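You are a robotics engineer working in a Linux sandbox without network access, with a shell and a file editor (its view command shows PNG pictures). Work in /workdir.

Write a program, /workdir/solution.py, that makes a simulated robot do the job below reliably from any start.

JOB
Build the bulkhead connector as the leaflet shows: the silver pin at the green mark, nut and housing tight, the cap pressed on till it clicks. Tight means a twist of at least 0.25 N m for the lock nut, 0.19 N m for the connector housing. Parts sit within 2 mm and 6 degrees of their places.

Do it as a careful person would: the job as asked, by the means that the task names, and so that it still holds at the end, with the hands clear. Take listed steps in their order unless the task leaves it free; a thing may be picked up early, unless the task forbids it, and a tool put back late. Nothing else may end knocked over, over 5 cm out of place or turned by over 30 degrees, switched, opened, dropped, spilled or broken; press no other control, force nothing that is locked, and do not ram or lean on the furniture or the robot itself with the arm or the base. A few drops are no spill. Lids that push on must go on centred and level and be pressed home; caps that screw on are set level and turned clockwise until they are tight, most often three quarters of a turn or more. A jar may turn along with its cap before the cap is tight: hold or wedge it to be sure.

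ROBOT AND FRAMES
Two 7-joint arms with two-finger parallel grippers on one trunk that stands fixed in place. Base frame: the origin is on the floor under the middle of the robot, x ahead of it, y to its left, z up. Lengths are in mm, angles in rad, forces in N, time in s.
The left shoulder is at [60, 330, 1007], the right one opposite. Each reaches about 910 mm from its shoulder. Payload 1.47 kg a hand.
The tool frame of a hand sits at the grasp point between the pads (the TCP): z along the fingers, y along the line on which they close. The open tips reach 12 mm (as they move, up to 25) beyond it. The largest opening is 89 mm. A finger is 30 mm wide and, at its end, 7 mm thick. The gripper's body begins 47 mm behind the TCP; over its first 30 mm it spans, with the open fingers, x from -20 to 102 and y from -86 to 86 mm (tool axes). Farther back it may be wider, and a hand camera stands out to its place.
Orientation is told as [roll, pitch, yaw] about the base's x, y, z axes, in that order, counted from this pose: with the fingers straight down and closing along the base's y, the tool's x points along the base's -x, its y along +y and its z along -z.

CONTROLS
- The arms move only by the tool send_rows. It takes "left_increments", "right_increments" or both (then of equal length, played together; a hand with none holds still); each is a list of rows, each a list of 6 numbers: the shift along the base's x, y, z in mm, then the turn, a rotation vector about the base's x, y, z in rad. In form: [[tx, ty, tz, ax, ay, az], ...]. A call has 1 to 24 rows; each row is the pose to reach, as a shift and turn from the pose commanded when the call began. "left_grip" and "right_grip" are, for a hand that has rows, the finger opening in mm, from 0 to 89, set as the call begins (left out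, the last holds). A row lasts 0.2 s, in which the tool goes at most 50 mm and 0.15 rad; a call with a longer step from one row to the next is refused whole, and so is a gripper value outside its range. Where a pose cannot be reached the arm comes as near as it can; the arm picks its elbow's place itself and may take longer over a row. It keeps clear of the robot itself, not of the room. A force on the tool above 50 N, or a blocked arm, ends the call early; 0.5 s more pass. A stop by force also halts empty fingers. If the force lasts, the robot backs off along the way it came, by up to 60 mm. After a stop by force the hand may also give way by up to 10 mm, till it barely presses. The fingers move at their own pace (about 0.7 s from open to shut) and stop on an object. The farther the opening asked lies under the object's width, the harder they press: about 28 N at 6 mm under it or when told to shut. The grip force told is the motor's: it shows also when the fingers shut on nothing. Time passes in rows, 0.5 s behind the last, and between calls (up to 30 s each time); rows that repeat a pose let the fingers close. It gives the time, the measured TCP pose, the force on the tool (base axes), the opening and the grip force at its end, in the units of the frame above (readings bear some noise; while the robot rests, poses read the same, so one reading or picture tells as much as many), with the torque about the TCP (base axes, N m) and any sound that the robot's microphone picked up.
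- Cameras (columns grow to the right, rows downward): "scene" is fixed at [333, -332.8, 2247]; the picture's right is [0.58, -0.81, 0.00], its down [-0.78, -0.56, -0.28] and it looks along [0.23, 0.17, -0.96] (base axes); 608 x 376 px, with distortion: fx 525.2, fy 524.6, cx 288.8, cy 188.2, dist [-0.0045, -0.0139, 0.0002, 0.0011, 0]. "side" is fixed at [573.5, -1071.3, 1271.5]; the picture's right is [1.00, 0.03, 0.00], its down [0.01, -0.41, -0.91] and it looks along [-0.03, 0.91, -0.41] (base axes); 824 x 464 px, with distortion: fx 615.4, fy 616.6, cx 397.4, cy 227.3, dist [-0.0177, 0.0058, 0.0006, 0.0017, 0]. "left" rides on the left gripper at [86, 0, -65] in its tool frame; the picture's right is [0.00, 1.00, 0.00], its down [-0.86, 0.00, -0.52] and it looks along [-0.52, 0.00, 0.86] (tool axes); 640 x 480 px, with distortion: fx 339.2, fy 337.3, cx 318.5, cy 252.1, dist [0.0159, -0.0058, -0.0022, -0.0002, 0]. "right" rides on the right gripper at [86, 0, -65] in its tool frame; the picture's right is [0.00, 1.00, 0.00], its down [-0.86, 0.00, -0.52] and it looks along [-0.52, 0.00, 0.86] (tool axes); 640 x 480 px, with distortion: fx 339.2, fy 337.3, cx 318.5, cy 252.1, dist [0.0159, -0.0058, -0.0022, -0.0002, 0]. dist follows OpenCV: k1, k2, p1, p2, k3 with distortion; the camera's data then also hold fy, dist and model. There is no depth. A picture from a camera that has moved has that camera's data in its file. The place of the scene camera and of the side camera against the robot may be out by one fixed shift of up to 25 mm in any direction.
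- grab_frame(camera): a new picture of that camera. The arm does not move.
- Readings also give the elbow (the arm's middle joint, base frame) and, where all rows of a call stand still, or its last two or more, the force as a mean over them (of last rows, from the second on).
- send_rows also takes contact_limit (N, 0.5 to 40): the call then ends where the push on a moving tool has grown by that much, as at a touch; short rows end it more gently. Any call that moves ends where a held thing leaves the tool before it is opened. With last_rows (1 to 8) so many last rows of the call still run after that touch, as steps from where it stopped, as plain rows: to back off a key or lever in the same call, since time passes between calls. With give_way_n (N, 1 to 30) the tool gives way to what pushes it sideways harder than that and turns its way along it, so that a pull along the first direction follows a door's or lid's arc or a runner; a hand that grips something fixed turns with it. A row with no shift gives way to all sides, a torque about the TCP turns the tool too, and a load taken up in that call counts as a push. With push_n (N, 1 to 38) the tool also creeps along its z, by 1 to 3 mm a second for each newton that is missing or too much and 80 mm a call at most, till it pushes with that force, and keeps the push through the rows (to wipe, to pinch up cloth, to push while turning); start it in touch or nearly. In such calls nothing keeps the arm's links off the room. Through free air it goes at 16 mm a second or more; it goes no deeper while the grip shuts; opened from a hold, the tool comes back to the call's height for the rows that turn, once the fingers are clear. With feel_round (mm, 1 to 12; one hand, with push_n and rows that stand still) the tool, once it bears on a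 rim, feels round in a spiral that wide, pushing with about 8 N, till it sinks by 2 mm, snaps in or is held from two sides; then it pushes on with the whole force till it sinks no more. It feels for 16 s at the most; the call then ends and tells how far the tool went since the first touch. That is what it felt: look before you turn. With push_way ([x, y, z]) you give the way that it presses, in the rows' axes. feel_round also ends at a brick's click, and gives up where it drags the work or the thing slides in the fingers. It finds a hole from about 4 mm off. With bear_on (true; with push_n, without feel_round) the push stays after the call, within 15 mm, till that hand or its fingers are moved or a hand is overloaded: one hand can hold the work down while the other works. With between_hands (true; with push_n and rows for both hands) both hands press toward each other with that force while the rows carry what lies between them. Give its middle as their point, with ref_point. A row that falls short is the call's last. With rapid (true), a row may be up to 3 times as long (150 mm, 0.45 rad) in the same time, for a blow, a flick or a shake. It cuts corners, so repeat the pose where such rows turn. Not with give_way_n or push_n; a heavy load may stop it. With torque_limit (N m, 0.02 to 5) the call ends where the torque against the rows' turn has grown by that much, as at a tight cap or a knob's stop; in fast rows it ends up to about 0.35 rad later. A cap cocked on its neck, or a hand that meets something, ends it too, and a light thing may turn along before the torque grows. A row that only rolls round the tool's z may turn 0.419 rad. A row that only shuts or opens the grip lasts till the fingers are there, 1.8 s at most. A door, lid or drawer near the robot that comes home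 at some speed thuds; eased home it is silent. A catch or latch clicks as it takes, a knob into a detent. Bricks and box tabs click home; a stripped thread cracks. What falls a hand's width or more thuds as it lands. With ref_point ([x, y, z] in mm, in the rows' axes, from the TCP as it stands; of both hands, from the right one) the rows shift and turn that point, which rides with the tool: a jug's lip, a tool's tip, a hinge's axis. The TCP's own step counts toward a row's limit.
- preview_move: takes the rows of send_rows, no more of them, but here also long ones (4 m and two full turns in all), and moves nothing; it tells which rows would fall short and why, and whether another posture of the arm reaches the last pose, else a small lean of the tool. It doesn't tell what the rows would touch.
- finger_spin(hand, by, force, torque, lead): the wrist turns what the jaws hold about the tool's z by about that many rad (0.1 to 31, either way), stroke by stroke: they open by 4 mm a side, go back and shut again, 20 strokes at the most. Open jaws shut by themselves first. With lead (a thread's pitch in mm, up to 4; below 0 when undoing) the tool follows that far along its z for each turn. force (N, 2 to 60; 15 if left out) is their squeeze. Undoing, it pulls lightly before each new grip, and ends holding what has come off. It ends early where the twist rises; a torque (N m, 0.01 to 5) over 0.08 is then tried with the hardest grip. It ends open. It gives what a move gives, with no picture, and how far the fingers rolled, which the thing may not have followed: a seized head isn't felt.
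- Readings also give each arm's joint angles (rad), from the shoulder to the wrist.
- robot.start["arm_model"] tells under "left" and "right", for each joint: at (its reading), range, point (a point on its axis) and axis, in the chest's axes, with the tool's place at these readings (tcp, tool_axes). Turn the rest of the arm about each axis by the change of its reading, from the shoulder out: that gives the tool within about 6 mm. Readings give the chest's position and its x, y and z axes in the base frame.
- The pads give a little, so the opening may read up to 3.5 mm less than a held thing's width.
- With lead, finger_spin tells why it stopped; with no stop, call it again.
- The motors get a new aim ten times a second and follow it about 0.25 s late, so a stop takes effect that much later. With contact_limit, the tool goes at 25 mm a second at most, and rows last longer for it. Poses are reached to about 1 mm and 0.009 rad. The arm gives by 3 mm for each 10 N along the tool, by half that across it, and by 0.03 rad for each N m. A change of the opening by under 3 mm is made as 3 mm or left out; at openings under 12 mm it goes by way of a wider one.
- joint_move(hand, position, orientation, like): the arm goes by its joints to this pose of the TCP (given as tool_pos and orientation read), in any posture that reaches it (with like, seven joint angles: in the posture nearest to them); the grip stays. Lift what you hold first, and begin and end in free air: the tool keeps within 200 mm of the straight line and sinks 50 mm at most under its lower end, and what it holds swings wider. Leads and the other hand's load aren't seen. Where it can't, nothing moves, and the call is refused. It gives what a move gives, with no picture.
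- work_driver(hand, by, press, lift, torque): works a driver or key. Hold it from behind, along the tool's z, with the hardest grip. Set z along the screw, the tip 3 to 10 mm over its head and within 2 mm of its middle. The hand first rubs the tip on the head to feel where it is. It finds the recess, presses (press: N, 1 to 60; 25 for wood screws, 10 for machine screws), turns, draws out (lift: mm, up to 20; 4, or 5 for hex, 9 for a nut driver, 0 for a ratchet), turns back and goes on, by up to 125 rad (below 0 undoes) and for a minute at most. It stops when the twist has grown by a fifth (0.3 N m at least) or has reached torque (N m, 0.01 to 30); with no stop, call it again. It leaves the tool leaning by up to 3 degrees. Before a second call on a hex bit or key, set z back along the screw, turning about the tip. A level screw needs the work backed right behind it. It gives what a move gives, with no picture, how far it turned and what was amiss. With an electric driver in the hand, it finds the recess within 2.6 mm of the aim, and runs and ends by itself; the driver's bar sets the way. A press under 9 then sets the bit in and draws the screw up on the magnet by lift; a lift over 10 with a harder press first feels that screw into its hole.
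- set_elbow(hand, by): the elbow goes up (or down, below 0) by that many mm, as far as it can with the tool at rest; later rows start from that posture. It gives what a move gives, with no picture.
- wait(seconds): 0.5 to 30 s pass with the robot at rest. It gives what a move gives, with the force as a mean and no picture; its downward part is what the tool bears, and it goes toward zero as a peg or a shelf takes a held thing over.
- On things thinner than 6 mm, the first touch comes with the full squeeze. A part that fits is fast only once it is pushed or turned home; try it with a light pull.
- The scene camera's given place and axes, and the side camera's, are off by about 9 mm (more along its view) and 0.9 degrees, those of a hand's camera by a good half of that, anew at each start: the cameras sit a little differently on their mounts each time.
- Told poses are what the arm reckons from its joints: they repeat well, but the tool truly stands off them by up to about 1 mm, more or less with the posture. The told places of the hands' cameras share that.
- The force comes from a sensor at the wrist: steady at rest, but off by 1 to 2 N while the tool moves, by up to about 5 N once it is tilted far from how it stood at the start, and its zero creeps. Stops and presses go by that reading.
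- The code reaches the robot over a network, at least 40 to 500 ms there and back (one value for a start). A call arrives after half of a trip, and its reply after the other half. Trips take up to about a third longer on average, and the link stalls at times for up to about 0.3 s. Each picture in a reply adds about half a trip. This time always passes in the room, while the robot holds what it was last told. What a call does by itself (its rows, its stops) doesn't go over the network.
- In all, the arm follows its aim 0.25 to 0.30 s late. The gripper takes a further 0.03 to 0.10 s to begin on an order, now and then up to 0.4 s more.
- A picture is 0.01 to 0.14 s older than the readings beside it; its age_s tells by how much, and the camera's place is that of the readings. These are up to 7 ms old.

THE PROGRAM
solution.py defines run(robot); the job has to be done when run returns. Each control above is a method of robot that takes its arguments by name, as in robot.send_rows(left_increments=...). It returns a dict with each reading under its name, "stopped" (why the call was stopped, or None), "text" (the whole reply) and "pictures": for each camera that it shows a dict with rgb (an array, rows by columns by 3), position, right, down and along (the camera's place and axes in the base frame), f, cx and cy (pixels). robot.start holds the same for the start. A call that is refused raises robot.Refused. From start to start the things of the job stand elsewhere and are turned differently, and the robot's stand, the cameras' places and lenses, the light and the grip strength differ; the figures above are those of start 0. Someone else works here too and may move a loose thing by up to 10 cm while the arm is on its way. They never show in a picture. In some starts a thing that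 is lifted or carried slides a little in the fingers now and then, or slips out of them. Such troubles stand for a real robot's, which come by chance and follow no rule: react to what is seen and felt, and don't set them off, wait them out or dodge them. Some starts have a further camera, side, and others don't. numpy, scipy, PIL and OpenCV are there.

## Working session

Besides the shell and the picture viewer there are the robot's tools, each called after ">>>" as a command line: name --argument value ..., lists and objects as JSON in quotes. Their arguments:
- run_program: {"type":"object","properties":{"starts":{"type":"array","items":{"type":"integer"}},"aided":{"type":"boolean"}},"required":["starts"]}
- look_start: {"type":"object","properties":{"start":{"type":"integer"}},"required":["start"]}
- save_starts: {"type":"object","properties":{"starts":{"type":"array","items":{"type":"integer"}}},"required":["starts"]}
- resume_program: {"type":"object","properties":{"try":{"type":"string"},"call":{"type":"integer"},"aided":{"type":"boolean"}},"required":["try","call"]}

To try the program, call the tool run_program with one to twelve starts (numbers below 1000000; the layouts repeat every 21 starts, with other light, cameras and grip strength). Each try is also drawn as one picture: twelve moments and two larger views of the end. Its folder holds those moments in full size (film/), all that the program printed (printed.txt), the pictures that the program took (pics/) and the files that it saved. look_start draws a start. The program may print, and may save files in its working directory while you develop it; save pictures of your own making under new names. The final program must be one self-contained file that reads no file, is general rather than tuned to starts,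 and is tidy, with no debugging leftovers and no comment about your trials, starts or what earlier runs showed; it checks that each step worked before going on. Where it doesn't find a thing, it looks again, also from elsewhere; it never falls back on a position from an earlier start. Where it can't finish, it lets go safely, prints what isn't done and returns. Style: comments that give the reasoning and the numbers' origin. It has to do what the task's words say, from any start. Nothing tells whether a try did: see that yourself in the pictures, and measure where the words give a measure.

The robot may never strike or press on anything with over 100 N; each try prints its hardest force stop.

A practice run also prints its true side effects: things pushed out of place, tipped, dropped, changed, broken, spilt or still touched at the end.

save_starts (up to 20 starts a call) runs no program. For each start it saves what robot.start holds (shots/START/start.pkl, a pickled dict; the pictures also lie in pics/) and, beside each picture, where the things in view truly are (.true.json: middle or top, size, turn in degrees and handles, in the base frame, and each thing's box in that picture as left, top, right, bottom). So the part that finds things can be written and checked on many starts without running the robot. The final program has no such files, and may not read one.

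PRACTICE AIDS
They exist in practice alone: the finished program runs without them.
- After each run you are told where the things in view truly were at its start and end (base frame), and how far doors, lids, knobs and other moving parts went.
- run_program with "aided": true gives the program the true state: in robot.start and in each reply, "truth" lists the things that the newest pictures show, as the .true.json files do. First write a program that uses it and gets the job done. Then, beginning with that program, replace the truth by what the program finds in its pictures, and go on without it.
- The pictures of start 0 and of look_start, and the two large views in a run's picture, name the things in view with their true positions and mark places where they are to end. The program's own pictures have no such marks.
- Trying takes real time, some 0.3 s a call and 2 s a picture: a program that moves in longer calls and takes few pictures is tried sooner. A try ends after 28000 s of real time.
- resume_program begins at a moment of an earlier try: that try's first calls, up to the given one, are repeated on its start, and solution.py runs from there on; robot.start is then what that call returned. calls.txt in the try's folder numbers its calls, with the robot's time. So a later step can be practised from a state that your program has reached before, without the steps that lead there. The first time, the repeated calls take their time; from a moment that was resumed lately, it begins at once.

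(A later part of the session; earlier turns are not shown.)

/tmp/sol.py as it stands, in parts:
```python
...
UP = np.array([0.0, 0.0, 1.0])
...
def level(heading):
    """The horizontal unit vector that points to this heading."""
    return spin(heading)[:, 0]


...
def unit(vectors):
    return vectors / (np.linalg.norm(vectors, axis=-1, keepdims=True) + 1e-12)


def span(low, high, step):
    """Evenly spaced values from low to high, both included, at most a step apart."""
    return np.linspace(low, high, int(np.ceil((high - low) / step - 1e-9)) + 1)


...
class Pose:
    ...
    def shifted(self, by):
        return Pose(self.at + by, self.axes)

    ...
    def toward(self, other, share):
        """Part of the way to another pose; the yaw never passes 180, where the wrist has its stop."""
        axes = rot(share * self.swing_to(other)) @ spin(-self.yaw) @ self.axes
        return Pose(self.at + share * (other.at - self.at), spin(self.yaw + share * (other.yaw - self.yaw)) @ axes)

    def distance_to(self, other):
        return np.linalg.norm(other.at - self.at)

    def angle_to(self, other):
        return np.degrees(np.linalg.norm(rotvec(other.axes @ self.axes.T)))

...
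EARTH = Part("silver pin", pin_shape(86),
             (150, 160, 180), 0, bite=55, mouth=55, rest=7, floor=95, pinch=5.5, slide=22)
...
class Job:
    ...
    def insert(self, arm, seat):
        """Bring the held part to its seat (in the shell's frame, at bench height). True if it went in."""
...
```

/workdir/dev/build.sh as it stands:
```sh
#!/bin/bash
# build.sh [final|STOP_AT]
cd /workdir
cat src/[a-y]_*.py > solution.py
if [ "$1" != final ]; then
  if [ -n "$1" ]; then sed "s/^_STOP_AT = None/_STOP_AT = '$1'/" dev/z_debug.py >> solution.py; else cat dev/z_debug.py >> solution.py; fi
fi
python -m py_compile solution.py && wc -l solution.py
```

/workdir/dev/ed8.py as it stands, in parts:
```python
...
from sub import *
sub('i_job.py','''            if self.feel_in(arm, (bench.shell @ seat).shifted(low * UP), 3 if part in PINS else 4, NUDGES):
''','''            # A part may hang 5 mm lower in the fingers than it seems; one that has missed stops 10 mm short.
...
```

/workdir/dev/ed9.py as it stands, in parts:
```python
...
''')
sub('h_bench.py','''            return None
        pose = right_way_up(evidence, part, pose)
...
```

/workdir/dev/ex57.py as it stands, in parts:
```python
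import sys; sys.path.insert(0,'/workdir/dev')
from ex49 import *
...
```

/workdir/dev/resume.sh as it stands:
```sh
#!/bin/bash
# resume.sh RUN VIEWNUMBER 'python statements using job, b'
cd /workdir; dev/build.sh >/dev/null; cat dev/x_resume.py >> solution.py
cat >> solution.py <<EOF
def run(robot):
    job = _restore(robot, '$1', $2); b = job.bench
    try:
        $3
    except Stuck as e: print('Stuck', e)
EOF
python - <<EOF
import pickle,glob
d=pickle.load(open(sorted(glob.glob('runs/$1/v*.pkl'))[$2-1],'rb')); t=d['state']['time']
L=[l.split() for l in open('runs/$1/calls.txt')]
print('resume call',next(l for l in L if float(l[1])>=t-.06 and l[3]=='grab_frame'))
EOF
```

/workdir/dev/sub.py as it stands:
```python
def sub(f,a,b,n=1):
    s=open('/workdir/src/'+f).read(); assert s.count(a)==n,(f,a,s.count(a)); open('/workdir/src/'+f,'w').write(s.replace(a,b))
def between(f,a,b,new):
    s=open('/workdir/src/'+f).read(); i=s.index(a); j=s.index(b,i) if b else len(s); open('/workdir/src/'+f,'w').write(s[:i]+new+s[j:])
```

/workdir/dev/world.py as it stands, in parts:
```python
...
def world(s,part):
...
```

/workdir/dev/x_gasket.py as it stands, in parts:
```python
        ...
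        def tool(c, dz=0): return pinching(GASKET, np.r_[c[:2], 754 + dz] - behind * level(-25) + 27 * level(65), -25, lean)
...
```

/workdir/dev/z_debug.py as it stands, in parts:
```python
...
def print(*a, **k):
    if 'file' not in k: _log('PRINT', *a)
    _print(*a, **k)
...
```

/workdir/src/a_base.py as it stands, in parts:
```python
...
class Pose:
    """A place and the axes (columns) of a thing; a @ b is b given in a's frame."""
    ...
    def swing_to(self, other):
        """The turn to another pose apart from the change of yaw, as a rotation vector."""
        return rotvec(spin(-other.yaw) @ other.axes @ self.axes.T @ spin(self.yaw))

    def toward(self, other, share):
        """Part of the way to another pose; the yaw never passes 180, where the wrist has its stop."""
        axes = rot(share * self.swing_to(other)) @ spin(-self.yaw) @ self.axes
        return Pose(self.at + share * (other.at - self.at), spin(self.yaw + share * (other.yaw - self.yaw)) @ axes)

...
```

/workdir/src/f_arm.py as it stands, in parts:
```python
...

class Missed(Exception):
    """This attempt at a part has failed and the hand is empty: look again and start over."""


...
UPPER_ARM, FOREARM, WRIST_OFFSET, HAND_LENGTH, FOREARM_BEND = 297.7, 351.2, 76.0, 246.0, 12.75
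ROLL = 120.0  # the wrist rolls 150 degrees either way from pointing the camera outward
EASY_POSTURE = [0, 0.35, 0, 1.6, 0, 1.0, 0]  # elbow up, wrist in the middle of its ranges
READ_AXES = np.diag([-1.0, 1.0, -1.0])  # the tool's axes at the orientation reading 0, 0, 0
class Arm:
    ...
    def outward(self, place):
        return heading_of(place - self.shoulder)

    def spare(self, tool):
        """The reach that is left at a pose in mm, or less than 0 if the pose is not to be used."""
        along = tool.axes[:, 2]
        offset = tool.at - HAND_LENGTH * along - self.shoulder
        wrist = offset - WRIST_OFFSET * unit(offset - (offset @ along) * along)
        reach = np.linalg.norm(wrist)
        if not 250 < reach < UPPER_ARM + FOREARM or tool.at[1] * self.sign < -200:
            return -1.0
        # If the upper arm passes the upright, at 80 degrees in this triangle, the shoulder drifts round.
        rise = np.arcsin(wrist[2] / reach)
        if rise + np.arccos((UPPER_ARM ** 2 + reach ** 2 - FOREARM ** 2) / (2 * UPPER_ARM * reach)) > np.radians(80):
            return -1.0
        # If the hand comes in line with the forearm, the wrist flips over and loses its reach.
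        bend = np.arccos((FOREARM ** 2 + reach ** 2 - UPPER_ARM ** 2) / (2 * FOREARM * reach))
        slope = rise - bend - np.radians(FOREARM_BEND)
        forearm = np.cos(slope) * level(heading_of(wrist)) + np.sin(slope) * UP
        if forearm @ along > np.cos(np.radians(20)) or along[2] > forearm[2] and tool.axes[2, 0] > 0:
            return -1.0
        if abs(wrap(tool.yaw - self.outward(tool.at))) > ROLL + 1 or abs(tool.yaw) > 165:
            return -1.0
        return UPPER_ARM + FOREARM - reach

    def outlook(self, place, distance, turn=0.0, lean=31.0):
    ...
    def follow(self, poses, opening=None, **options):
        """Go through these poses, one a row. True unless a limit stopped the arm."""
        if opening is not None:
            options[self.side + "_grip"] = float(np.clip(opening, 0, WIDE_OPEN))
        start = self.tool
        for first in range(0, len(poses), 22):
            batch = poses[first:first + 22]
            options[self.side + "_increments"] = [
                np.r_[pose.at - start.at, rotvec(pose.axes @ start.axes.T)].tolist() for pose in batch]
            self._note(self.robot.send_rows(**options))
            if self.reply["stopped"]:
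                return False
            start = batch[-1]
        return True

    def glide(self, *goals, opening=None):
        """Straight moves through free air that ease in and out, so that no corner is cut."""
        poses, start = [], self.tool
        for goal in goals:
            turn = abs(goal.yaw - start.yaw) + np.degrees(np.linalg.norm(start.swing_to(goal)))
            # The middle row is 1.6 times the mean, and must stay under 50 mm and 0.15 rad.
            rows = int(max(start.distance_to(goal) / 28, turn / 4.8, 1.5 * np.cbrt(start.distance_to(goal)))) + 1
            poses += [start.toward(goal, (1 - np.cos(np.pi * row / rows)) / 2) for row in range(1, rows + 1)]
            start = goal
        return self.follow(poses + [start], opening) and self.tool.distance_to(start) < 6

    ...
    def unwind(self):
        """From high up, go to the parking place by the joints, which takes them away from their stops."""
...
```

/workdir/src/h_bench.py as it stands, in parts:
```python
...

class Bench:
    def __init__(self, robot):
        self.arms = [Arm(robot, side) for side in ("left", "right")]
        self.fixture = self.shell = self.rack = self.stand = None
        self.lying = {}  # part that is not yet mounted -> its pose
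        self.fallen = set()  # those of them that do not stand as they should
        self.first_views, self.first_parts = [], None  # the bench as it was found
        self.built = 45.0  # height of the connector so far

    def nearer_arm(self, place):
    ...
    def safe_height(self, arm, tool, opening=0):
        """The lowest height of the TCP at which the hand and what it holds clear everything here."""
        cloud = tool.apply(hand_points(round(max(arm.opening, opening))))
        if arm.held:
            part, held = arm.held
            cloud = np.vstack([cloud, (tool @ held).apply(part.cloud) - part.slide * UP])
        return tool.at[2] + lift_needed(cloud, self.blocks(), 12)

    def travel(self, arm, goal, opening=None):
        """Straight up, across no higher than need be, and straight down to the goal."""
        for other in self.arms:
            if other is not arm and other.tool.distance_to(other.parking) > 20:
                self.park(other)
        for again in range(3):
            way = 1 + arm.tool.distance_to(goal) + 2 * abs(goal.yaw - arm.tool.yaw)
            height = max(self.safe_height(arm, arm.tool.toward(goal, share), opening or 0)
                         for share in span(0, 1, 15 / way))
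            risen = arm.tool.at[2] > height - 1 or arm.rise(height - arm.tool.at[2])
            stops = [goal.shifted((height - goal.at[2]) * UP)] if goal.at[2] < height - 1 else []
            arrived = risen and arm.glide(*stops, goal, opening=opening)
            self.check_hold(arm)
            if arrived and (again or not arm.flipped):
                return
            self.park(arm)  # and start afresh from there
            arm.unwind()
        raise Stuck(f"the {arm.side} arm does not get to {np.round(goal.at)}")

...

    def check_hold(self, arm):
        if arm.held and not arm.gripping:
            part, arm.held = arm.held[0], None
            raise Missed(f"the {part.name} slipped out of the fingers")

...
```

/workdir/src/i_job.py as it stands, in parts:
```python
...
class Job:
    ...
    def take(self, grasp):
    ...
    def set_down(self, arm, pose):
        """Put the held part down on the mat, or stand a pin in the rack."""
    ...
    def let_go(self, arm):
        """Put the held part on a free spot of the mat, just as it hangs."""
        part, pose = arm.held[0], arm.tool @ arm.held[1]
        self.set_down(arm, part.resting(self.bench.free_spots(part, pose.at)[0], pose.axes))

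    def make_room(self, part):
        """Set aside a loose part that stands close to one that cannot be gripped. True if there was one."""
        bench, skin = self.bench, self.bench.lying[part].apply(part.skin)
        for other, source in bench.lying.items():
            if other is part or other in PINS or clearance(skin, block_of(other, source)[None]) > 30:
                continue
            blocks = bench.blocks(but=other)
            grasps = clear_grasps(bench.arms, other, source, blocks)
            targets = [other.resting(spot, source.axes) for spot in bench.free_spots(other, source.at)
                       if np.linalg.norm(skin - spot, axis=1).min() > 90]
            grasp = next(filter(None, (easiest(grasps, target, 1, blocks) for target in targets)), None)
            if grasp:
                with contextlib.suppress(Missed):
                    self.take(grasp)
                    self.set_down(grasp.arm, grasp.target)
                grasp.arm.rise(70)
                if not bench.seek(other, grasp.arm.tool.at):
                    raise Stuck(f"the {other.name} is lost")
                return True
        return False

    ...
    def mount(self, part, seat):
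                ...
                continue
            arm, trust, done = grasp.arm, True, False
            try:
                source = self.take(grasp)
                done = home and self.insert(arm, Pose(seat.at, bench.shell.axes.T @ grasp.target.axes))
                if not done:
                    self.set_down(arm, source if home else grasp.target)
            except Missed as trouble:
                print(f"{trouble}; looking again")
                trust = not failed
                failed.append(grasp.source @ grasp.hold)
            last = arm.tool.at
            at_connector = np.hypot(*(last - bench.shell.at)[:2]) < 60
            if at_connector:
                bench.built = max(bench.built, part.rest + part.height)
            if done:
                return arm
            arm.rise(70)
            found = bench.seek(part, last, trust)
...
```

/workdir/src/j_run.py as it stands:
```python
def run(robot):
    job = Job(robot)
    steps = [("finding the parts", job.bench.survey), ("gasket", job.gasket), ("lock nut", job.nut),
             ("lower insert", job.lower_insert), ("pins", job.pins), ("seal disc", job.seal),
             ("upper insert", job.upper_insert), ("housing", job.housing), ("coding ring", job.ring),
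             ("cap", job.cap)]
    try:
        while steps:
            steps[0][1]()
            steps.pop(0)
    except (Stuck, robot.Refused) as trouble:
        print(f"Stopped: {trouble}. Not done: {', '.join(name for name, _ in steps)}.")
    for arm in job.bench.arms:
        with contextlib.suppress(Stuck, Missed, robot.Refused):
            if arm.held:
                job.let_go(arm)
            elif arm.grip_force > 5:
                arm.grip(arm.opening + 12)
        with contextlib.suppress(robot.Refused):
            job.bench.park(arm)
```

```bash
cd /workdir; cat dev/sub.py; cat > dev/ed13.py <<'EOF'
import sys; sys.path.insert(0,'/workdir/dev')
from sub import *
sub('f_arm.py', '''class Missed(Exception):
    """This attempt at a part has failed and the hand is empty: look again and start over."""
''', '''class Missed(Stuck):
    """This attempt at a part has failed, but after a new look another may work."""
''')
sub('f_arm.py', '''    def spare(self, tool):
        """The reach that is left at a pose in mm, or less than 0 if the pose is not to be used."""
        along = tool.axes[:, 2]
        offset = tool.at - HAND_LENGTH * along - self.shoulder
        wrist = offset - WRIST_OFFSET * unit(offset - (offset @ along) * along)
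        reach = np.linalg.norm(wrist)
        if not 250 < reach < UPPER_ARM + FOREARM or''', '''    def wrist(self, tool):
        """Where the wrist is at a pose of the tool, counted from the shoulder."""
        along = tool.axes[:, 2]
        offset = tool.at - HAND_LENGTH * along - self.shoulder
        return offset - WRIST_OFFSET * unit(offset - (offset @ along) * along)

    def spare(self, tool):
        """The reach that is left at a pose in mm, or less than 0 if the pose is not to be used."""
        along, wrist = tool.axes[:, 2], self.wrist(tool)
        reach = np.linalg.norm(wrist)
        if not 250 < reach < STRETCHED or''')
sub('f_arm.py', "        return UPPER_ARM + FOREARM - reach\n", "        return STRETCHED - reach\n")
sub('f_arm.py', "ROLL = 120.0 ", "STRETCHED = UPPER_ARM + FOREARM\nROLL = 120.0 ")
sub('f_arm.py', '''        """Go through these poses, one a row. True unless a limit stopped the arm."""''',
 '''        """Go through these poses, one a row. True unless a limit or the end of its reach stopped the arm."""''')
sub('f_arm.py', '''            if self.reply["stopped"]:
                return False
            start = batch[-1]
''', '''            start = batch[-1]
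            if self.reply["stopped"] or first + 22 < len(poses) and self.tool.distance_to(start) > 15:
                return False
''')
between('h_bench.py', '    def travel(self, arm, goal, opening=None):', '    def check_hold(self, arm):', '''    def route(self, arm, goal, opening=0):
        """The corners of a way that passes over everything, no higher than need be, to above the goal.

        A hand that changes its lean can need more reach midway than at either end. Then the way
        is bent toward the shoulder."""
        middle, routes = arm.tool.toward(goal, 0.5), []
        for inward in (0, 70, 140, 210):
            bend = [middle.shifted(-inward * level(arm.outward(middle.at)))] if inward else []
            corners = [arm.tool, *bend, goal]
            height = max(self.safe_height(arm, tool, opening) for tool in between(corners))
            corners = [corner.shifted(max(height - corner.at[2], 0) * UP) for corner in corners]
            lacking = max(np.linalg.norm(arm.wrist(tool)) for tool in between(corners)) - STRETCHED
            if lacking < -3:
                return corners
            routes.append((lacking + inward / 100, corners))
        return min(routes, key=lambda item: item[0])[1]

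    def travel(self, arm, goal, opening=None):
        """Straight up, across, and straight down to the goal, with the other arm out of the way."""
        for other in self.arms:
            if other is not arm and other.tool.distance_to(other.parking) > 20:
                self.park(other)
        for again in range(3):
            top, *across = self.route(arm, goal, opening or 0)
            risen = arm.tool.distance_to(top) < 1 or arm.glide(top)
            down = [goal] if across[-1].distance_to(goal) > 1 else []
            arrived = risen and arm.glide(*across, *down, opening=opening)
            self.check_hold(arm)
            if arrived and (again or not arm.flipped):
                return
            self.park(arm)  # and start afresh from there
            arm.unwind()
        raise Missed(f"the {arm.side} arm does not get to {np.round(goal.at)}")

    def park(self, arm):
        top, *across = self.route(arm, arm.parking)
        if arm.tool.distance_to(top) > 1:
            arm.glide(top)
        if not arm.glide(*across) or arm.flipped:
            arm.unwind()

''')
sub('h_bench.py', '''class Bench:
''', '''def between(corners):
    """Poses along the straight ways from corner to corner, so close that the hand moves about 15 mm."""
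    for start, end in zip(corners, corners[1:]):
        way = 1 + start.distance_to(end) + 2 * start.angle_to(end)
        yield from (start.toward(end, share) for share in span(0, 1, 15 / way))


class Bench:
''')
EOF
python dev/ed13.py; grep -n "def travel" -B3 -A30 src/h_bench.py | head -70; grep -n "between" src/*.py | grep -v '"""\|#'
```

```text
def sub(f,a,b,n=1):
    s=open('/workdir/src/'+f).read(); assert s.count(a)==n,(f,a,s.count(a)); open('/workdir/src/'+f,'w').write(s.replace(a,b))
def between(f,a,b,new):
    s=open('/workdir/src/'+f).read(); i=s.index(a); j=s.index(b,i) if b else len(s); open('/workdir/src/'+f,'w').write(s[:i]+new+s[j:])
96-            routes.append((lacking + inward / 100, corners))
97-        return min(routes, key=lambda item: item[0])[1]
98-
99:    def travel(self, arm, goal, opening=None):
100-        """Straight up, across, and straight down to the goal, with the other arm out of the way."""
101-        for other in self.arms:
102-            if other is not arm and other.tool.distance_to(other.parking) > 20:
103-                self.park(other)
104-        for again in range(3):
105-            top, *across = self.route(arm, goal, opening or 0)
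106-            risen = arm.tool.distance_to(top) < 1 or arm.glide(top)
107-            down = [goal] if across[-1].distance_to(goal) > 1 else []
108-            arrived = risen and arm.glide(*across, *down, opening=opening)
109-            self.check_hold(arm)
110-            if arrived and (again or not arm.flipped):
111-                return
112-            self.park(arm)  # and start afresh from there
113-            arm.unwind()
114-        raise Missed(f"the {arm.side} arm does not get to {np.round(goal.at)}")
115-
116-    def park(self, arm):
117-        top, *across = self.route(arm, arm.parking)
118-        if arm.tool.distance_to(top) > 1:
119-            arm.glide(top)
120-        if not arm.glide(*across) or arm.flipped:
121-            arm.unwind()
122-
123-    def check_hold(self, arm):
124-        if arm.held and not arm.gripping:
125-            part, arm.held = arm.held[0], None
126-            raise Missed(f"the {part.name} slipped out of the fingers")
127-
128-    def look_at(self, place, distance, arm=None, turn=0.0, lean=31.0, opening=WIDE_OPEN):
129-        arm = arm or self.nearer_arm(place)
src/h_bench.py:22:def between(corners):
src/h_bench.py:91:            height = max(self.safe_height(arm, tool, opening) for tool in between(corners))
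src/h_bench.py:93:            lacking = max(np.linalg.norm(arm.wrist(tool)) for tool in between(corners)) - STRETCHED
```

```bash
cd /workdir; cat > dev/ed14.py <<'EOF'
import sys; sys.path.insert(0,'/workdir/dev')
from sub import *
sub('a_base.py', '''    def toward(self, other, share):''', '''    def turn_to(self, other):
        """How many degrees it turns in all on its way toward another pose."""
        return abs(other.yaw - self.yaw) + np.degrees(np.linalg.norm(self.swing_to(other)))

    def toward(self, other, share):''')
sub('f_arm.py', '''            turn = abs(goal.yaw - start.yaw) + np.degrees(np.linalg.norm(start.swing_to(goal)))
            # The middle row is 1.6 times the mean, and must stay under 50 mm and 0.15 rad.
            rows = int(max(start.distance_to(goal) / 28, turn / 4.8, 1.5 * np.cbrt(start.distance_to(goal)))) + 1
''', '''            way = start.distance_to(goal)
            # The middle row is 1.6 times the mean, and must stay under 50 mm and 0.15 rad.
            rows = int(max(way / 28, start.turn_to(goal) / 4.8, 1.5 * np.cbrt(way))) + 1
''')
sub('h_bench.py', "2 * start.angle_to(end)", "2 * start.turn_to(end)")
sub('i_job.py', '''    def make_room(self, part):''', '''    def break_off(self, arm, trouble):
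        """Leave an attempt that has failed with an empty hand."""
        print(f"{trouble}; looking again")
        if arm.held:
            self.let_go(arm)

    def make_room(self, part):''')
sub('i_job.py', '''                with contextlib.suppress(Missed):
                    self.take(grasp)
                    self.set_down(grasp.arm, grasp.target)
''', '''                try:
                    self.take(grasp)
                    self.set_down(grasp.arm, grasp.target)
                except Missed as trouble:
                    self.break_off(grasp.arm, trouble)
''')
sub('i_job.py', '''                print(f"{trouble}; looking again")
                trust = not failed
''', '''                self.break_off(arm, trouble)
                trust = not failed
''')
sub('i_job.py', '"""Leave an attempt that has failed with an empty hand."""', '"""Give up an attempt that has failed, so that the hand is free for the next."""')
sub('j_run.py', "contextlib.suppress(Stuck, Missed, robot.Refused)", "contextlib.suppress(Stuck, robot.Refused)")
EOF
python dev/ed14.py; dev/build.sh seal; cat > dev/ex58.py <<'EOF'
import sys; sys.path.insert(0,'/workdir/dev')
from world import *
job,seat=world(194%21,EARTH); b=job.bench; a=b.arms[0]
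t=Pose(np.array([676.3,152.1,941.9]),Rotation.from_euler('xyz',[0.002,-0.249,-2.869]).as_matrix()@READ_AXES)
print(np.linalg.norm(a.wrist(t)),STRETCHED)
EOF
python dev/ex58.py; cat dev/off.py | head -20; cat dev/x_resume.py; grep -n "v043\|v042" runs/074_start194/log.txt; grep -n "v05[0-9]" runs/074_start199/log.txt;  grep -n "v04[0-9]" runs/074_start103/log.txt
```

```text
2082 solution.py
647.5926518143638 648.9
import sys,glob,pickle,os,time
sys.path.insert(0,'/workdir/dev')
def _load():
    src=''.join(open(f).read() for f in sorted(glob.glob('/workdir/src/[a-y]_*.py')))
    open('/tmp/sol.py','w').write(src); exec(compile(src,'/tmp/sol.py','exec'),globals())
_load()
np.set_printoptions(precision=2,suppress=True,linewidth=180)
def tool_of(st,h): return Pose(np.array(st[h+'_tool_pos']),Rotation.from_euler('xyz',st[h+'_orientation']).as_matrix()@np.diag([-1.,1,-1]))
def view(f,mount=None):
    r=pickle.load(open(f,'rb')); h=list(r['pictures'])[0]; st=r['state']
    m=mount[h] if isinstance(mount,dict) else mount
    import types; v=View(r['pictures'][h],types.SimpleNamespace(side=h,tool=tool_of(st,h),opening=st[h+'_grip_width'],mount=m or (Pose(*r['mount']) if 'mount' in r else CAMERA),held=None)); v.r=r; v.side=h; v.truth={t['name']:t for t in r.get('truth',[])}; v.file=f
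    return v
def show(ims,cols=3,scale=1,out='/workdir/pics/m.png'):
    ims=[np.clip(i,0,255).astype(np.uint8) for i in ims]; ims=[np.dstack([i]*3) if i.ndim==2 else i for i in ims]
    if scale!=1: ims=[cv2.resize(i,None,fx=scale,fy=scale,interpolation=cv2.INTER_AREA if scale<1 else cv2.INTER_CUBIC) for i in ims]
    H=max(i.shape[0] for i in ims); W=max(i.shape[1] for i in ims); rows=(len(ims)+cols-1)//cols
    o=np.zeros((rows*H,cols*W,3),np.uint8)
    for k,i in enumerate(ims): o[(k//cols)*H:(k//cols)*H+i.shape[0],(k%cols)*W:(k%cols)*W+i.shape[1]]=i
    cv2.imwrite(out,o[...,::-1])

import glob as _glob, types as _types
def _restore(robot, rundir, number):
    fs = sorted(_glob.glob(f'/workdir/runs/{rundir}/v*.pkl')); ds = [_pk.load(open(f, 'rb')) for f in fs[:number]]; d = ds[-1]
    job = Job(robot); b = job.bench; arms = {a.side: a for a in b.arms}
    for x in ds: arms[list(x['pictures'])[0]].mount = Pose(*x['mount'])
    for k, v in d['bench'].items(): setattr(b, k, Pose(*v))
    b.built = d['built']; job.core = Pose(*d['core'])
    def lying(x):
        if 'lying' not in x:
            out = {}
            for t in [t for y in ds[:4] for t in y['truth']]:
                for p in LOOSE + PINS:
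                    c = np.array(t.get('centre', [0, 0, 0]))
                    if _NAMES[p] == t['name'] and p not in out and all(np.hypot(*(q.at - c)[:2]) > 5 for q in out.values()): out[p] = Pose(c - p.height / 2 * UP, spin(t['yaw'] if p.period else 0))
            return out
        out = {}; gold = GOLD[5 - sum(n == 'gold pin' for n, *_ in x['lying']):]
        for n, at, ax in x['lying']: out[gold.pop(0) if n == 'gold pin' else next(p for p in LOOSE + PINS if p.name == n)] = Pose(at, ax)
        return out
    first = next(x for f, x in zip(fs, ds) if 'survey' not in f)
    b.lying = lying(first); b.stand = Pose(b.lying[GASKET].at, b.fixture.axes); built, b.built = b.built, 45; b.first_parts = b.skins(); b.built = built; b.lying = lying(d)
    for x in ds[:4]:
        h = list(x['pictures'])[0]; st = x['state']; a = arms[h]; keep = a.tool, a.opening
        a.tool = Pose(np.array(st[h + '_tool_pos']), Rotation.from_euler('xyz', st[h + '_orientation']).as_matrix() @ READ_AXES); a.opening = st[h + '_grip_width']
        b.first_views.append(View(x['pictures'][h], a)); a.tool, a.opening = keep
    return job
138:  look v042_pins_look_at call 220
139:  look v043_pins_look_at call 223
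167:  look v050_pins_seek_fallen call 257
168:  look v051_pins_seek_fallen call 260
169:  look v052_pins_seek_fallen call 262
173:  look v053_pins_look_at call 265
174:  look v054_pins_look_at call 267
175:  look v055_pins_look_at call 269
176:  look v056_pins_look_at call 271
144:  look v040_pins_seek_fallen call 232
145:  look v041_pins_seek_fallen call 234
149:  look v042_pins_look_at call 237
150:  look v043_pins_look_at call 239
151:  look v044_pins_look_at call 241
```

```bash
cd /workdir; sed -i 's/if lacking < -3:/if lacking < -6:/' src/h_bench.py; dev/resume.sh 074_start194 40 'print(b.seek(EARTH, b.shell.at) and job.read_holes(job.mount(EARTH, job.hole(0)), 1))'; dev/resume.sh 074_start199 53 'print(b.seek(EARTH, b.shell.at) and job.read_holes(job.mount(EARTH, job.hole(0)), 1))'; dev/resume.sh 074_start103 42 'print(b.seek(EARTH, b.shell.at) and job.read_holes(job.mount(EARTH, job.hole(0)), 1))'; dev/resume.sh 074_start194 40 'print(b.seek(EARTH, b.shell.at) and job.read_holes(job.mount(EARTH, job.hole(0)), 1))'
```

```text
resume call ['215', '550.2', 's', 'grab_frame']
resume call ['264', '721.2', 's', 'grab_frame']
resume call ['237', '608.6', 's', 'grab_frame']
resume call ['215', '550.2', 's', 'grab_frame']
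```

>>> resume_program --try "074_start194" --call 215 --aided true

```text
start 194: the program ran to its end; ended at 728 s after 68 calls; force stops 0; side effects: none; picture: runs/077_start194/film.png
truly, at the start (base frame, mm): flange gasket middle [665.0, 270.0, 756.0], turned -90.0 degrees; lower insert middle [835.0, 66.0, 755.0], turned 175.0 degrees; earth pin middle [685.0, -85.0, 787.0], turned -90.0 degrees; contact pin middle [685.0, -121.0, 785.0], turned -90.0 degrees; contact pin middle [645.0, -49.0, 785.0], turned -90.0 degrees; contact pin middle [645.0, -85.0, 785.0], turned -90.0 degrees; contact pin middle [645.0, -121.0, 785.0], turned -90.0 degrees; contact pin middle [685.0, -49.0, 785.0], turned -90.0 degrees; seal disc middle [561.0, 158.0, 744.0], turned -150.0 degrees; upper insert middle [766.0, 373.0, 747.0], turned -109.0 degrees; coding ring middle [750.0, 116.0, 745.0], turned 75.0 degrees; lock nut middle [655.0, 402.0, 745.0], turned -131.0 degrees; connector housing middle [779.0, -28.0, 770.0], turned -64.0 degrees; dust cap middle [794.0, -124.0, 747.0], turned 71.0 degrees; connector shell middle [665.0, 100.0, 763.0], turned -90.0 degrees
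truly, at the end (base frame, mm): flange gasket middle [665.0, 100.0, 766.0], turned -89.0 degrees; lower insert middle [666.0, 101.0, 779.0], turned -92.0 degrees; earth pin middle [664.0, 88.0, 790.0], turned -152.0 degrees; contact pin middle [685.0, -121.0, 785.0], turned -90.0 degrees; contact pin middle [645.0, -49.0, 785.0], turned -90.0 degrees; contact pin middle [645.0, -85.0, 785.0], turned -90.0 degrees; contact pin middle [645.0, -121.0, 785.0], turned -90.0 degrees; contact pin middle [684.0, -48.0, 786.0], turned -90.0 degrees; seal disc middle [561.0, 158.0, 744.0], turned -150.0 degrees; upper insert middle [766.0, 373.0, 747.0], turned -109.0 degrees; coding ring middle [753.0, 117.0, 745.0], turned 71.0 degrees; lock nut middle [665.0, 100.0, 772.0], turned -133.0 degrees; connector housing middle [779.0, -28.0, 770.0], turned -64.0 degrees; dust cap middle [794.0, -124.0, 747.0], turned 71.0 degrees; connector shell middle [665.0, 100.0, 763.0], turned -90.0 degrees; connector leaflet middle [1015.0, 53.0, 873.0], turned -99.0 degrees
['silver pin', None, None, None, None, None]
```

```bash
cd /workdir; grep -E "SEEK|^ take |set_down|PRINT|holes|unwind|glide" runs/077_start194/log.txt | cut -c1-200; dev/resume.sh 074_start199 53 'print(b.seek(EARTH, b.shell.at) and job.read_holes(job.mount(EARTH, job.hole(0)), 1))'
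```

```text
  SEEK silver pin trust True True fallen True [659.7 358.4 743.5] yaw 179.8 tilt 89.7 axis h89 err [-0.7 -1.2 -0.2] dyaw 0.0 truetilt 88 cpu 13
 take silver pin left h-91 lean 38 -> h76 lean -52 gap 14 [659.7 358.4 743.5] yaw 179.8 tilt 89.7 to [685.3 -85.1 744. ] cost 12.0 spare 66 17
  set_down [685.3 -85.1 744. ] yaw 51.9 tilt 0.0
    l glide t679 n8 [690.2 -64.3 902.2] e [-0.2  1.1 -3. ] h77 F [ 0.3 -0.6  0. ] Mz 0.01 w 16.0 0.0 
  SEEK silver pin trust True True fallen False [685.6 -85.4 744. ] yaw 0.0 tilt 0.0 axis h0 err [ 0.6 -0.4 -0.5] dyaw 0.0 truetilt 0 cpu 0
 take silver pin left h-5 lean 19 -> h-2 lean 19 gap 7 [685.6 -85.4 744. ] yaw 0.0 tilt 0.0 to [662.8  87.7 780. ] cost 0.6 spare 45 148
  holes ['silver pin', None, None, None, None, None]
PRINT ['silver pin', None, None, None, None, None]
resume call ['264', '721.2', 's', 'grab_frame']
```

>>> resume_program --try "074_start199" --call 264 --aided true

```text
start 199: the program ran to its end; ended at 1324 s after 215 calls; force stops 0; side effects: none; picture: runs/078_start199/film.png
truly, at the start (base frame, mm): flange gasket middle [665.0, 120.0, 756.0], turned -90.0 degrees; lower insert middle [772.0, 41.0, 755.0], turned 40.0 degrees; earth pin middle [685.0, -235.0, 787.0], turned -90.0 degrees; contact pin middle [685.0, -271.0, 785.0], turned -90.0 degrees; contact pin middle [645.0, -199.0, 785.0], turned -90.0 degrees; contact pin middle [645.0, -235.0, 785.0], turned -90.0 degrees; contact pin middle [645.0, -271.0, 785.0], turned -90.0 degrees; contact pin middle [685.0, -199.0, 785.0], turned -90.0 degrees; seal disc middle [799.0, 205.0, 744.0], turned 53.0 degrees; upper insert middle [563.0, 84.0, 747.0], turned -45.0 degrees; coding ring middle [568.0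, -164.0, 745.0], turned -173.0 degrees; lock nut middle [645.0, 244.0, 745.0], turned -100.0 degrees; connector housing middle [806.0, -201.0, 770.0], turned 169.0 degrees; dust cap middle [717.0, -506.0, 747.0], turned -49.0 degrees; connector shell middle [665.0, -50.0, 763.0], turned -90.0 degrees
truly, at the end (base frame, mm): flange gasket middle [665.0, -50.0, 766.0], turned -95.0 degrees; lower insert middle [666.0, -50.0, 779.0], turned -90.0 degrees; earth pin middle [634.0, -399.0, 744.0], turned 46.0 degrees; contact pin middle [684.0, -271.0, 786.0], turned -90.0 degrees; contact pin middle [645.0, -199.0, 785.0], turned -90.0 degrees; contact pin middle [645.0, -235.0, 785.0], turned -90.0 degrees; contact pin middle [645.0, -271.0, 785.0], turned -90.0 degrees; contact pin middle [685.0, -199.0, 785.0], turned -90.0 degrees; seal disc middle [799.0, 205.0, 744.0], turned 53.0 degrees; upper insert middle [563.0, 84.0, 747.0], turned -45.0 degrees; coding ring middle [568.0, -164.0, 745.0], turned -173.0 degrees; lock nut middle [665.0, -50.0, 772.0], turned 12.0 degrees; connector housing middle [581.0, -326.0, 770.0], turned -155.0 degrees; dust cap middle [717.0, -506.0, 747.0], turned -49.0 degrees; connector leaflet middle [1007.0, -148.0, 873.0], turned -87.0 degrees; connector shell middle [665.0, -50.0, 763.0], turned -91.0 degrees
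the fingers did not close on the silver pin; looking again
the fingers did not close on the silver pin; looking again
the fingers did not close on the silver pin; looking again
the right arm does not get to [ 687. -213.  871.]; looking again
Stuck there is no clear way to take the silver pin
```

```bash
cd /workdir; grep -vE "look v|find_fallen" runs/078_start199/log.txt | cut -c1-210
```

```text
  SEEK silver pin trust True True fallen True [ 749.  -184.   744.3] yaw 27.2 tilt 87.4 axis h-59 err [ 0.8 -0.4  2.3] dyaw 0.0 truetilt 88 cpu 12
 take silver pin right h121 lean 49 -> h-66 lean -38 gap 23 [ 749.  -184.   744.3] yaw 27.2 tilt 87.4 to [ 685.2 -235.   744. ] cost 15.3 spare -1 21
    r lower t796 n13 [ 784.9 -257.5  769.3] e [ 0.4 -0.2 -0.1] h76 F [-0.9 -1.9  0.9] Mz -0.07 w 52.0 0.1 
    r take t797 n2 [ 784.8 -257.7  768.6] e [-0.1 -0.2  0.3] h76 F [-1.6 -1.8  1. ] Mz -0.14 w 52.0 0.1 
    r grip t799 n1 [ 786.3 -257.7  772.9] e [1.5 0.  4.3] h76 F [-0.7 -1.9  5.6] Mz -0.13 w 0.0 17.8 
    r grip t801 n1 [ 786.1 -257.9  773. ] e [-0.2 -0.2  0.1] h76 F [-1.3 -2.   0.7] Mz -0.12 w 52.0 0.1 
PRINT the fingers did not close on the silver pin; looking again
    r glide t803 n8 [ 784.9 -258.   838.7] e [-1.2 -0.1 -4.3] h76 F [-0.9 -1.9  0.6] Mz -0.08 w 52.0 0.0 
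  SEEK silver pin trust True True fallen True [ 819.6 -176.2  745.5] yaw 173.1 tilt 89.2 axis h-96 err [-0.1 -0.4  2.1] dyaw 0.0 truetilt 88 cpu 12
 take silver pin right h84 lean 44 -> h84 lean -45 gap 14 [ 819.6 -176.2  745.5] yaw 173.1 tilt 89.2 to [ 685.3 -235.1  744. ] cost 22.5 spare -1 9
    r lower t870 n15 [ 807.4 -255.8  769.2] e [0.1 0.7 0.3] h59 F [-0.6 -1.8  1.5] Mz 0.01 w 33.6 0.0 
    r take t872 n2 [ 807.4 -256.   768.3] e [ 0.  -0.2  0.1] h59 F [-0.5 -1.8  1.7] Mz 0.02 w 33.6 0.1 
    r grip t873 n1 [ 807.3 -256.   768. ] e [-0.1  0.  -0.3] h59 F [-0.7 -1.7  1.2] Mz 0.0 w 0.0 17.9 
    r grip t875 n1 [ 807.4 -256.1  768.3] e [ 0.1 -0.1  0.3] h59 F [-0.1 -2.1  1.7] Mz 0.03 w 34.0 0.1 
PRINT the fingers did not close on the silver pin; looking again
  SEEK silver pin trust False True fallen True [845.4 -81.8 744.5] yaw 2.2 tilt 86.9 axis h-84 err [0.7 0.9 2.8] dyaw 0.0 truetilt 88 cpu 11
 take silver pin right h96 lean 49 -> h-66 lean -38 gap 23 [845.4 -81.8 744.5] yaw 2.2 tilt 86.9 to [ 685.3 -234.9  744. ] cost 13.9 spare -1 21
    r lower t932 n13 [ 846.8 -162.7  770.8] e [0.3 0.4 0.5] h51 F [-0.1 -2.   1.5] Mz 0.09 w 52.0 0.1 
    r take t933 n2 [ 846.3 -163.   769.3] e [-0.5 -0.3 -0.5] h51 F [ 0.1 -2.1  1.4] Mz 0.1 w 52.0 0.0 
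    r grip t934 n1 [ 847.4 -163.2  773. ] e [ 1.1 -0.2  3.7] h51 F [-0.4 -1.9  5.9] Mz 0.06 w 0.0 16.5 
    r grip t936 n1 [ 847.1 -163.5  772.6] e [-0.3 -0.3 -0.4] h51 F [-0.4 -2.   1.8] Mz 0.06 w 52.4 0.1 
PRINT the fingers did not close on the silver pin; looking again
    r glide t939 n8 [ 846.2 -163.4  839.3] e [-0.9  0.1 -3.3] h51 F [-0.2 -1.9  1.8] Mz 0.07 w 52.4 0.1 
  SEEK silver pin trust False True fallen True [870.7 -82.5 746.7] yaw -9.7 tilt 89.4 axis h-104 err [ 1.2 -0.7  3.2] dyaw 0.0 truetilt 88 cpu 11
 take silver pin right h76 lean 44 -> h84 lean -45 gap 14 [870.7 -82.5 746.7] yaw -9.7 tilt 89.4 to [ 685.1 -235.1  744. ] cost 26.4 spare -1 9
    r lower t992 n16 [ 846.5 -159.7  769.9] e [-0.7  0.6  0. ] h50 F [-0.1 -1.8  1.8] Mz 0.08 w 33.6 0.0 
    r take t993 n2 [ 846.7 -160.   769. ] e [ 0.2 -0.3  0.1] h50 F [-0.4 -1.9  1.6] Mz 0.06 w 33.6 0.0 
    r grip t994 n1 [ 847.  -160.5  769.7] e [ 0.3 -0.5  0.7] h50 F [-0.7 -1.   2.8] Mz 0.03 w 6.0 21.8 
  set_down [ 685.1 -235.1  744. ] yaw 76.3 tilt 0.0
    r glide t1004 n34 [ 688.  -210.9  945.1] e [ 0.5  2.2 73.6] h80 F [1.4 1.3 0.3] Mz -0.11 w 6.0 21.0 ['right hand out of reach, approached as far as the arm can: row 1 (row 1: the arm is stretched; short by 
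  unwind None right [ 650.  -470.2  980.3] [-0.26, 0.325, 0.014, 1.632, 0.049, 1.014, -0.271] 
    r glide t1023 n38 [ 686.1 -213.5  945.8] e [-1.4 -0.4 74.3] h83 F [1.7 1.7 0.2] Mz -0.18 w 6.0 20.8 ['right hand out of reach, approached as far as the arm can: row 9 (row 9: the arm is stretched; short by 
  unwind None right [ 649.6 -470.6  980.3] [-0.257, 0.325, 0.01, 1.634, 0.045, 1.014, -0.265] 
    r glide t1041 n38 [ 682.8 -218.8  946.7] e [-4.7 -5.7 75.2] h81 F [1.1 0.7 0.1] Mz -0.12 w 6.0 20.9 ['right hand out of reach, approached as far as the arm can: row 7 (row 7: the arm is stretched; short by 
  unwind None right [ 649.6 -469.9  979.6] [-0.222, 0.323, -0.03, 1.639, 0.063, 1.009, -0.278] 
PRINT the right arm does not get to [ 687. -213.  871.]; looking again
  set_down [ 674.9 -399.9  742.2] yaw -11.9 tilt 55.3
    r lower t1061 n18 [ 619.3 -399.5  801.8] e [-0.4  0.4  0.4] h0 F [ 0.9 -1.2  0.9] Mz 0.02 w 6.0 21.1 
    r grip t1062 n1 [ 619.1 -399.5  801.8] e [-0.2  0.   0. ] h0 F [ 1.  -1.2  0.9] Mz 0.02 w 16.0 0.0 
  SEEK silver pin trust False True fallen True [ 910.8 -209.2  742.2] yaw -168.5 tilt 81.0 axis h-89 err [277.2 147.8   4.8] dyaw 0.0 truetilt 88 cpu 11
    r lower t1110 n25 [ 904.8 -284.7  793.2] e [-0.1  0.1 14.9] h-0 F [ 1.1 -0.7  2. ] Mz 0.02 w 0.0 15.3 ['stopped in row 13 (right hand): F']
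    r drag t1115 n21 [ 884.8 -232.5  772.9] e [ -0.7   0.7 -20.3] h-0 F [ 1.1 -1.1  1.7] Mz 0.05 w 0.0 15.8 
  SEEK silver pin trust False True fallen True [ 913.1 -324.3  754.3] yaw -179.1 tilt 94.8 axis h89 err [279.8 117.1   6.7] dyaw 0.0 truetilt 88 cpu 11
    r lower t1166 n25 [ 906.5 -315.5  788.5] e [-0.2  0.3 10.8] h-0 F [ 1.5 -0.7  1.8] Mz 0.01 w 0.0 13.7 ['stopped in row 16 (right hand): F']
    r drag t1171 n21 [ 888.3 -264.2  768.8] e [ -0.2  -0.7 -19.7] h-0 F [ 1.6 -0.9  2.4] Mz 0.03 w 0.0 13.7 
  SEEK silver pin trust False True fallen True [ 913.8 -221.8  744. ] yaw 156.7 tilt 79.8 axis h-87 err [281.9 135.4   7.6] dyaw 0.0 truetilt 88 cpu 11
    r lower t1221 n25 [ 911.3 -297.5  796.1] e [ 0.2 -0.5 14.4] h0 F [ 1.3 -0.7  1.9] Mz 0.01 w 0.0 17.5 ['stopped in row 13 (right hand): F']
    r drag t1226 n21 [ 894.6 -350.3  774.5] e [ -0.6  -0.2 -21.6] h0 F [ 1.4 -0.9  1.3] Mz 0.03 w 0.0 16.7 
  SEEK silver pin trust False True fallen True [ 917.9 -291.   757.6] yaw -164.8 tilt 100.9 axis h92 err [282.4 149.7   5.5] dyaw 0.0 truetilt 88 cpu 11
    r lower t1276 n24 [ 911.8 -282.6  794.5] e [ 0.8  0.  14.4] h0 F [ 1.2 -1.3  2. ] Mz 0.06 w 0.0 15.9 ['stopped in row 12 (right hand): F']
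    r drag t1281 n21 [ 894.7 -334.9  772.1] e [ -0.2   0.  -22.4] h0 F [ 1.2 -0.9  1.3] Mz 0.03 w 0.0 16.2 
  SEEK silver pin trust False True fallen True [ 921.2 -304.6  762.6] yaw 9.9 tilt 102.1 axis h93 err [284.8 135.9   9.7] dyaw 0.0 truetilt 88 cpu 11
PRINT Stuck there is no clear way to take the silver pin
```

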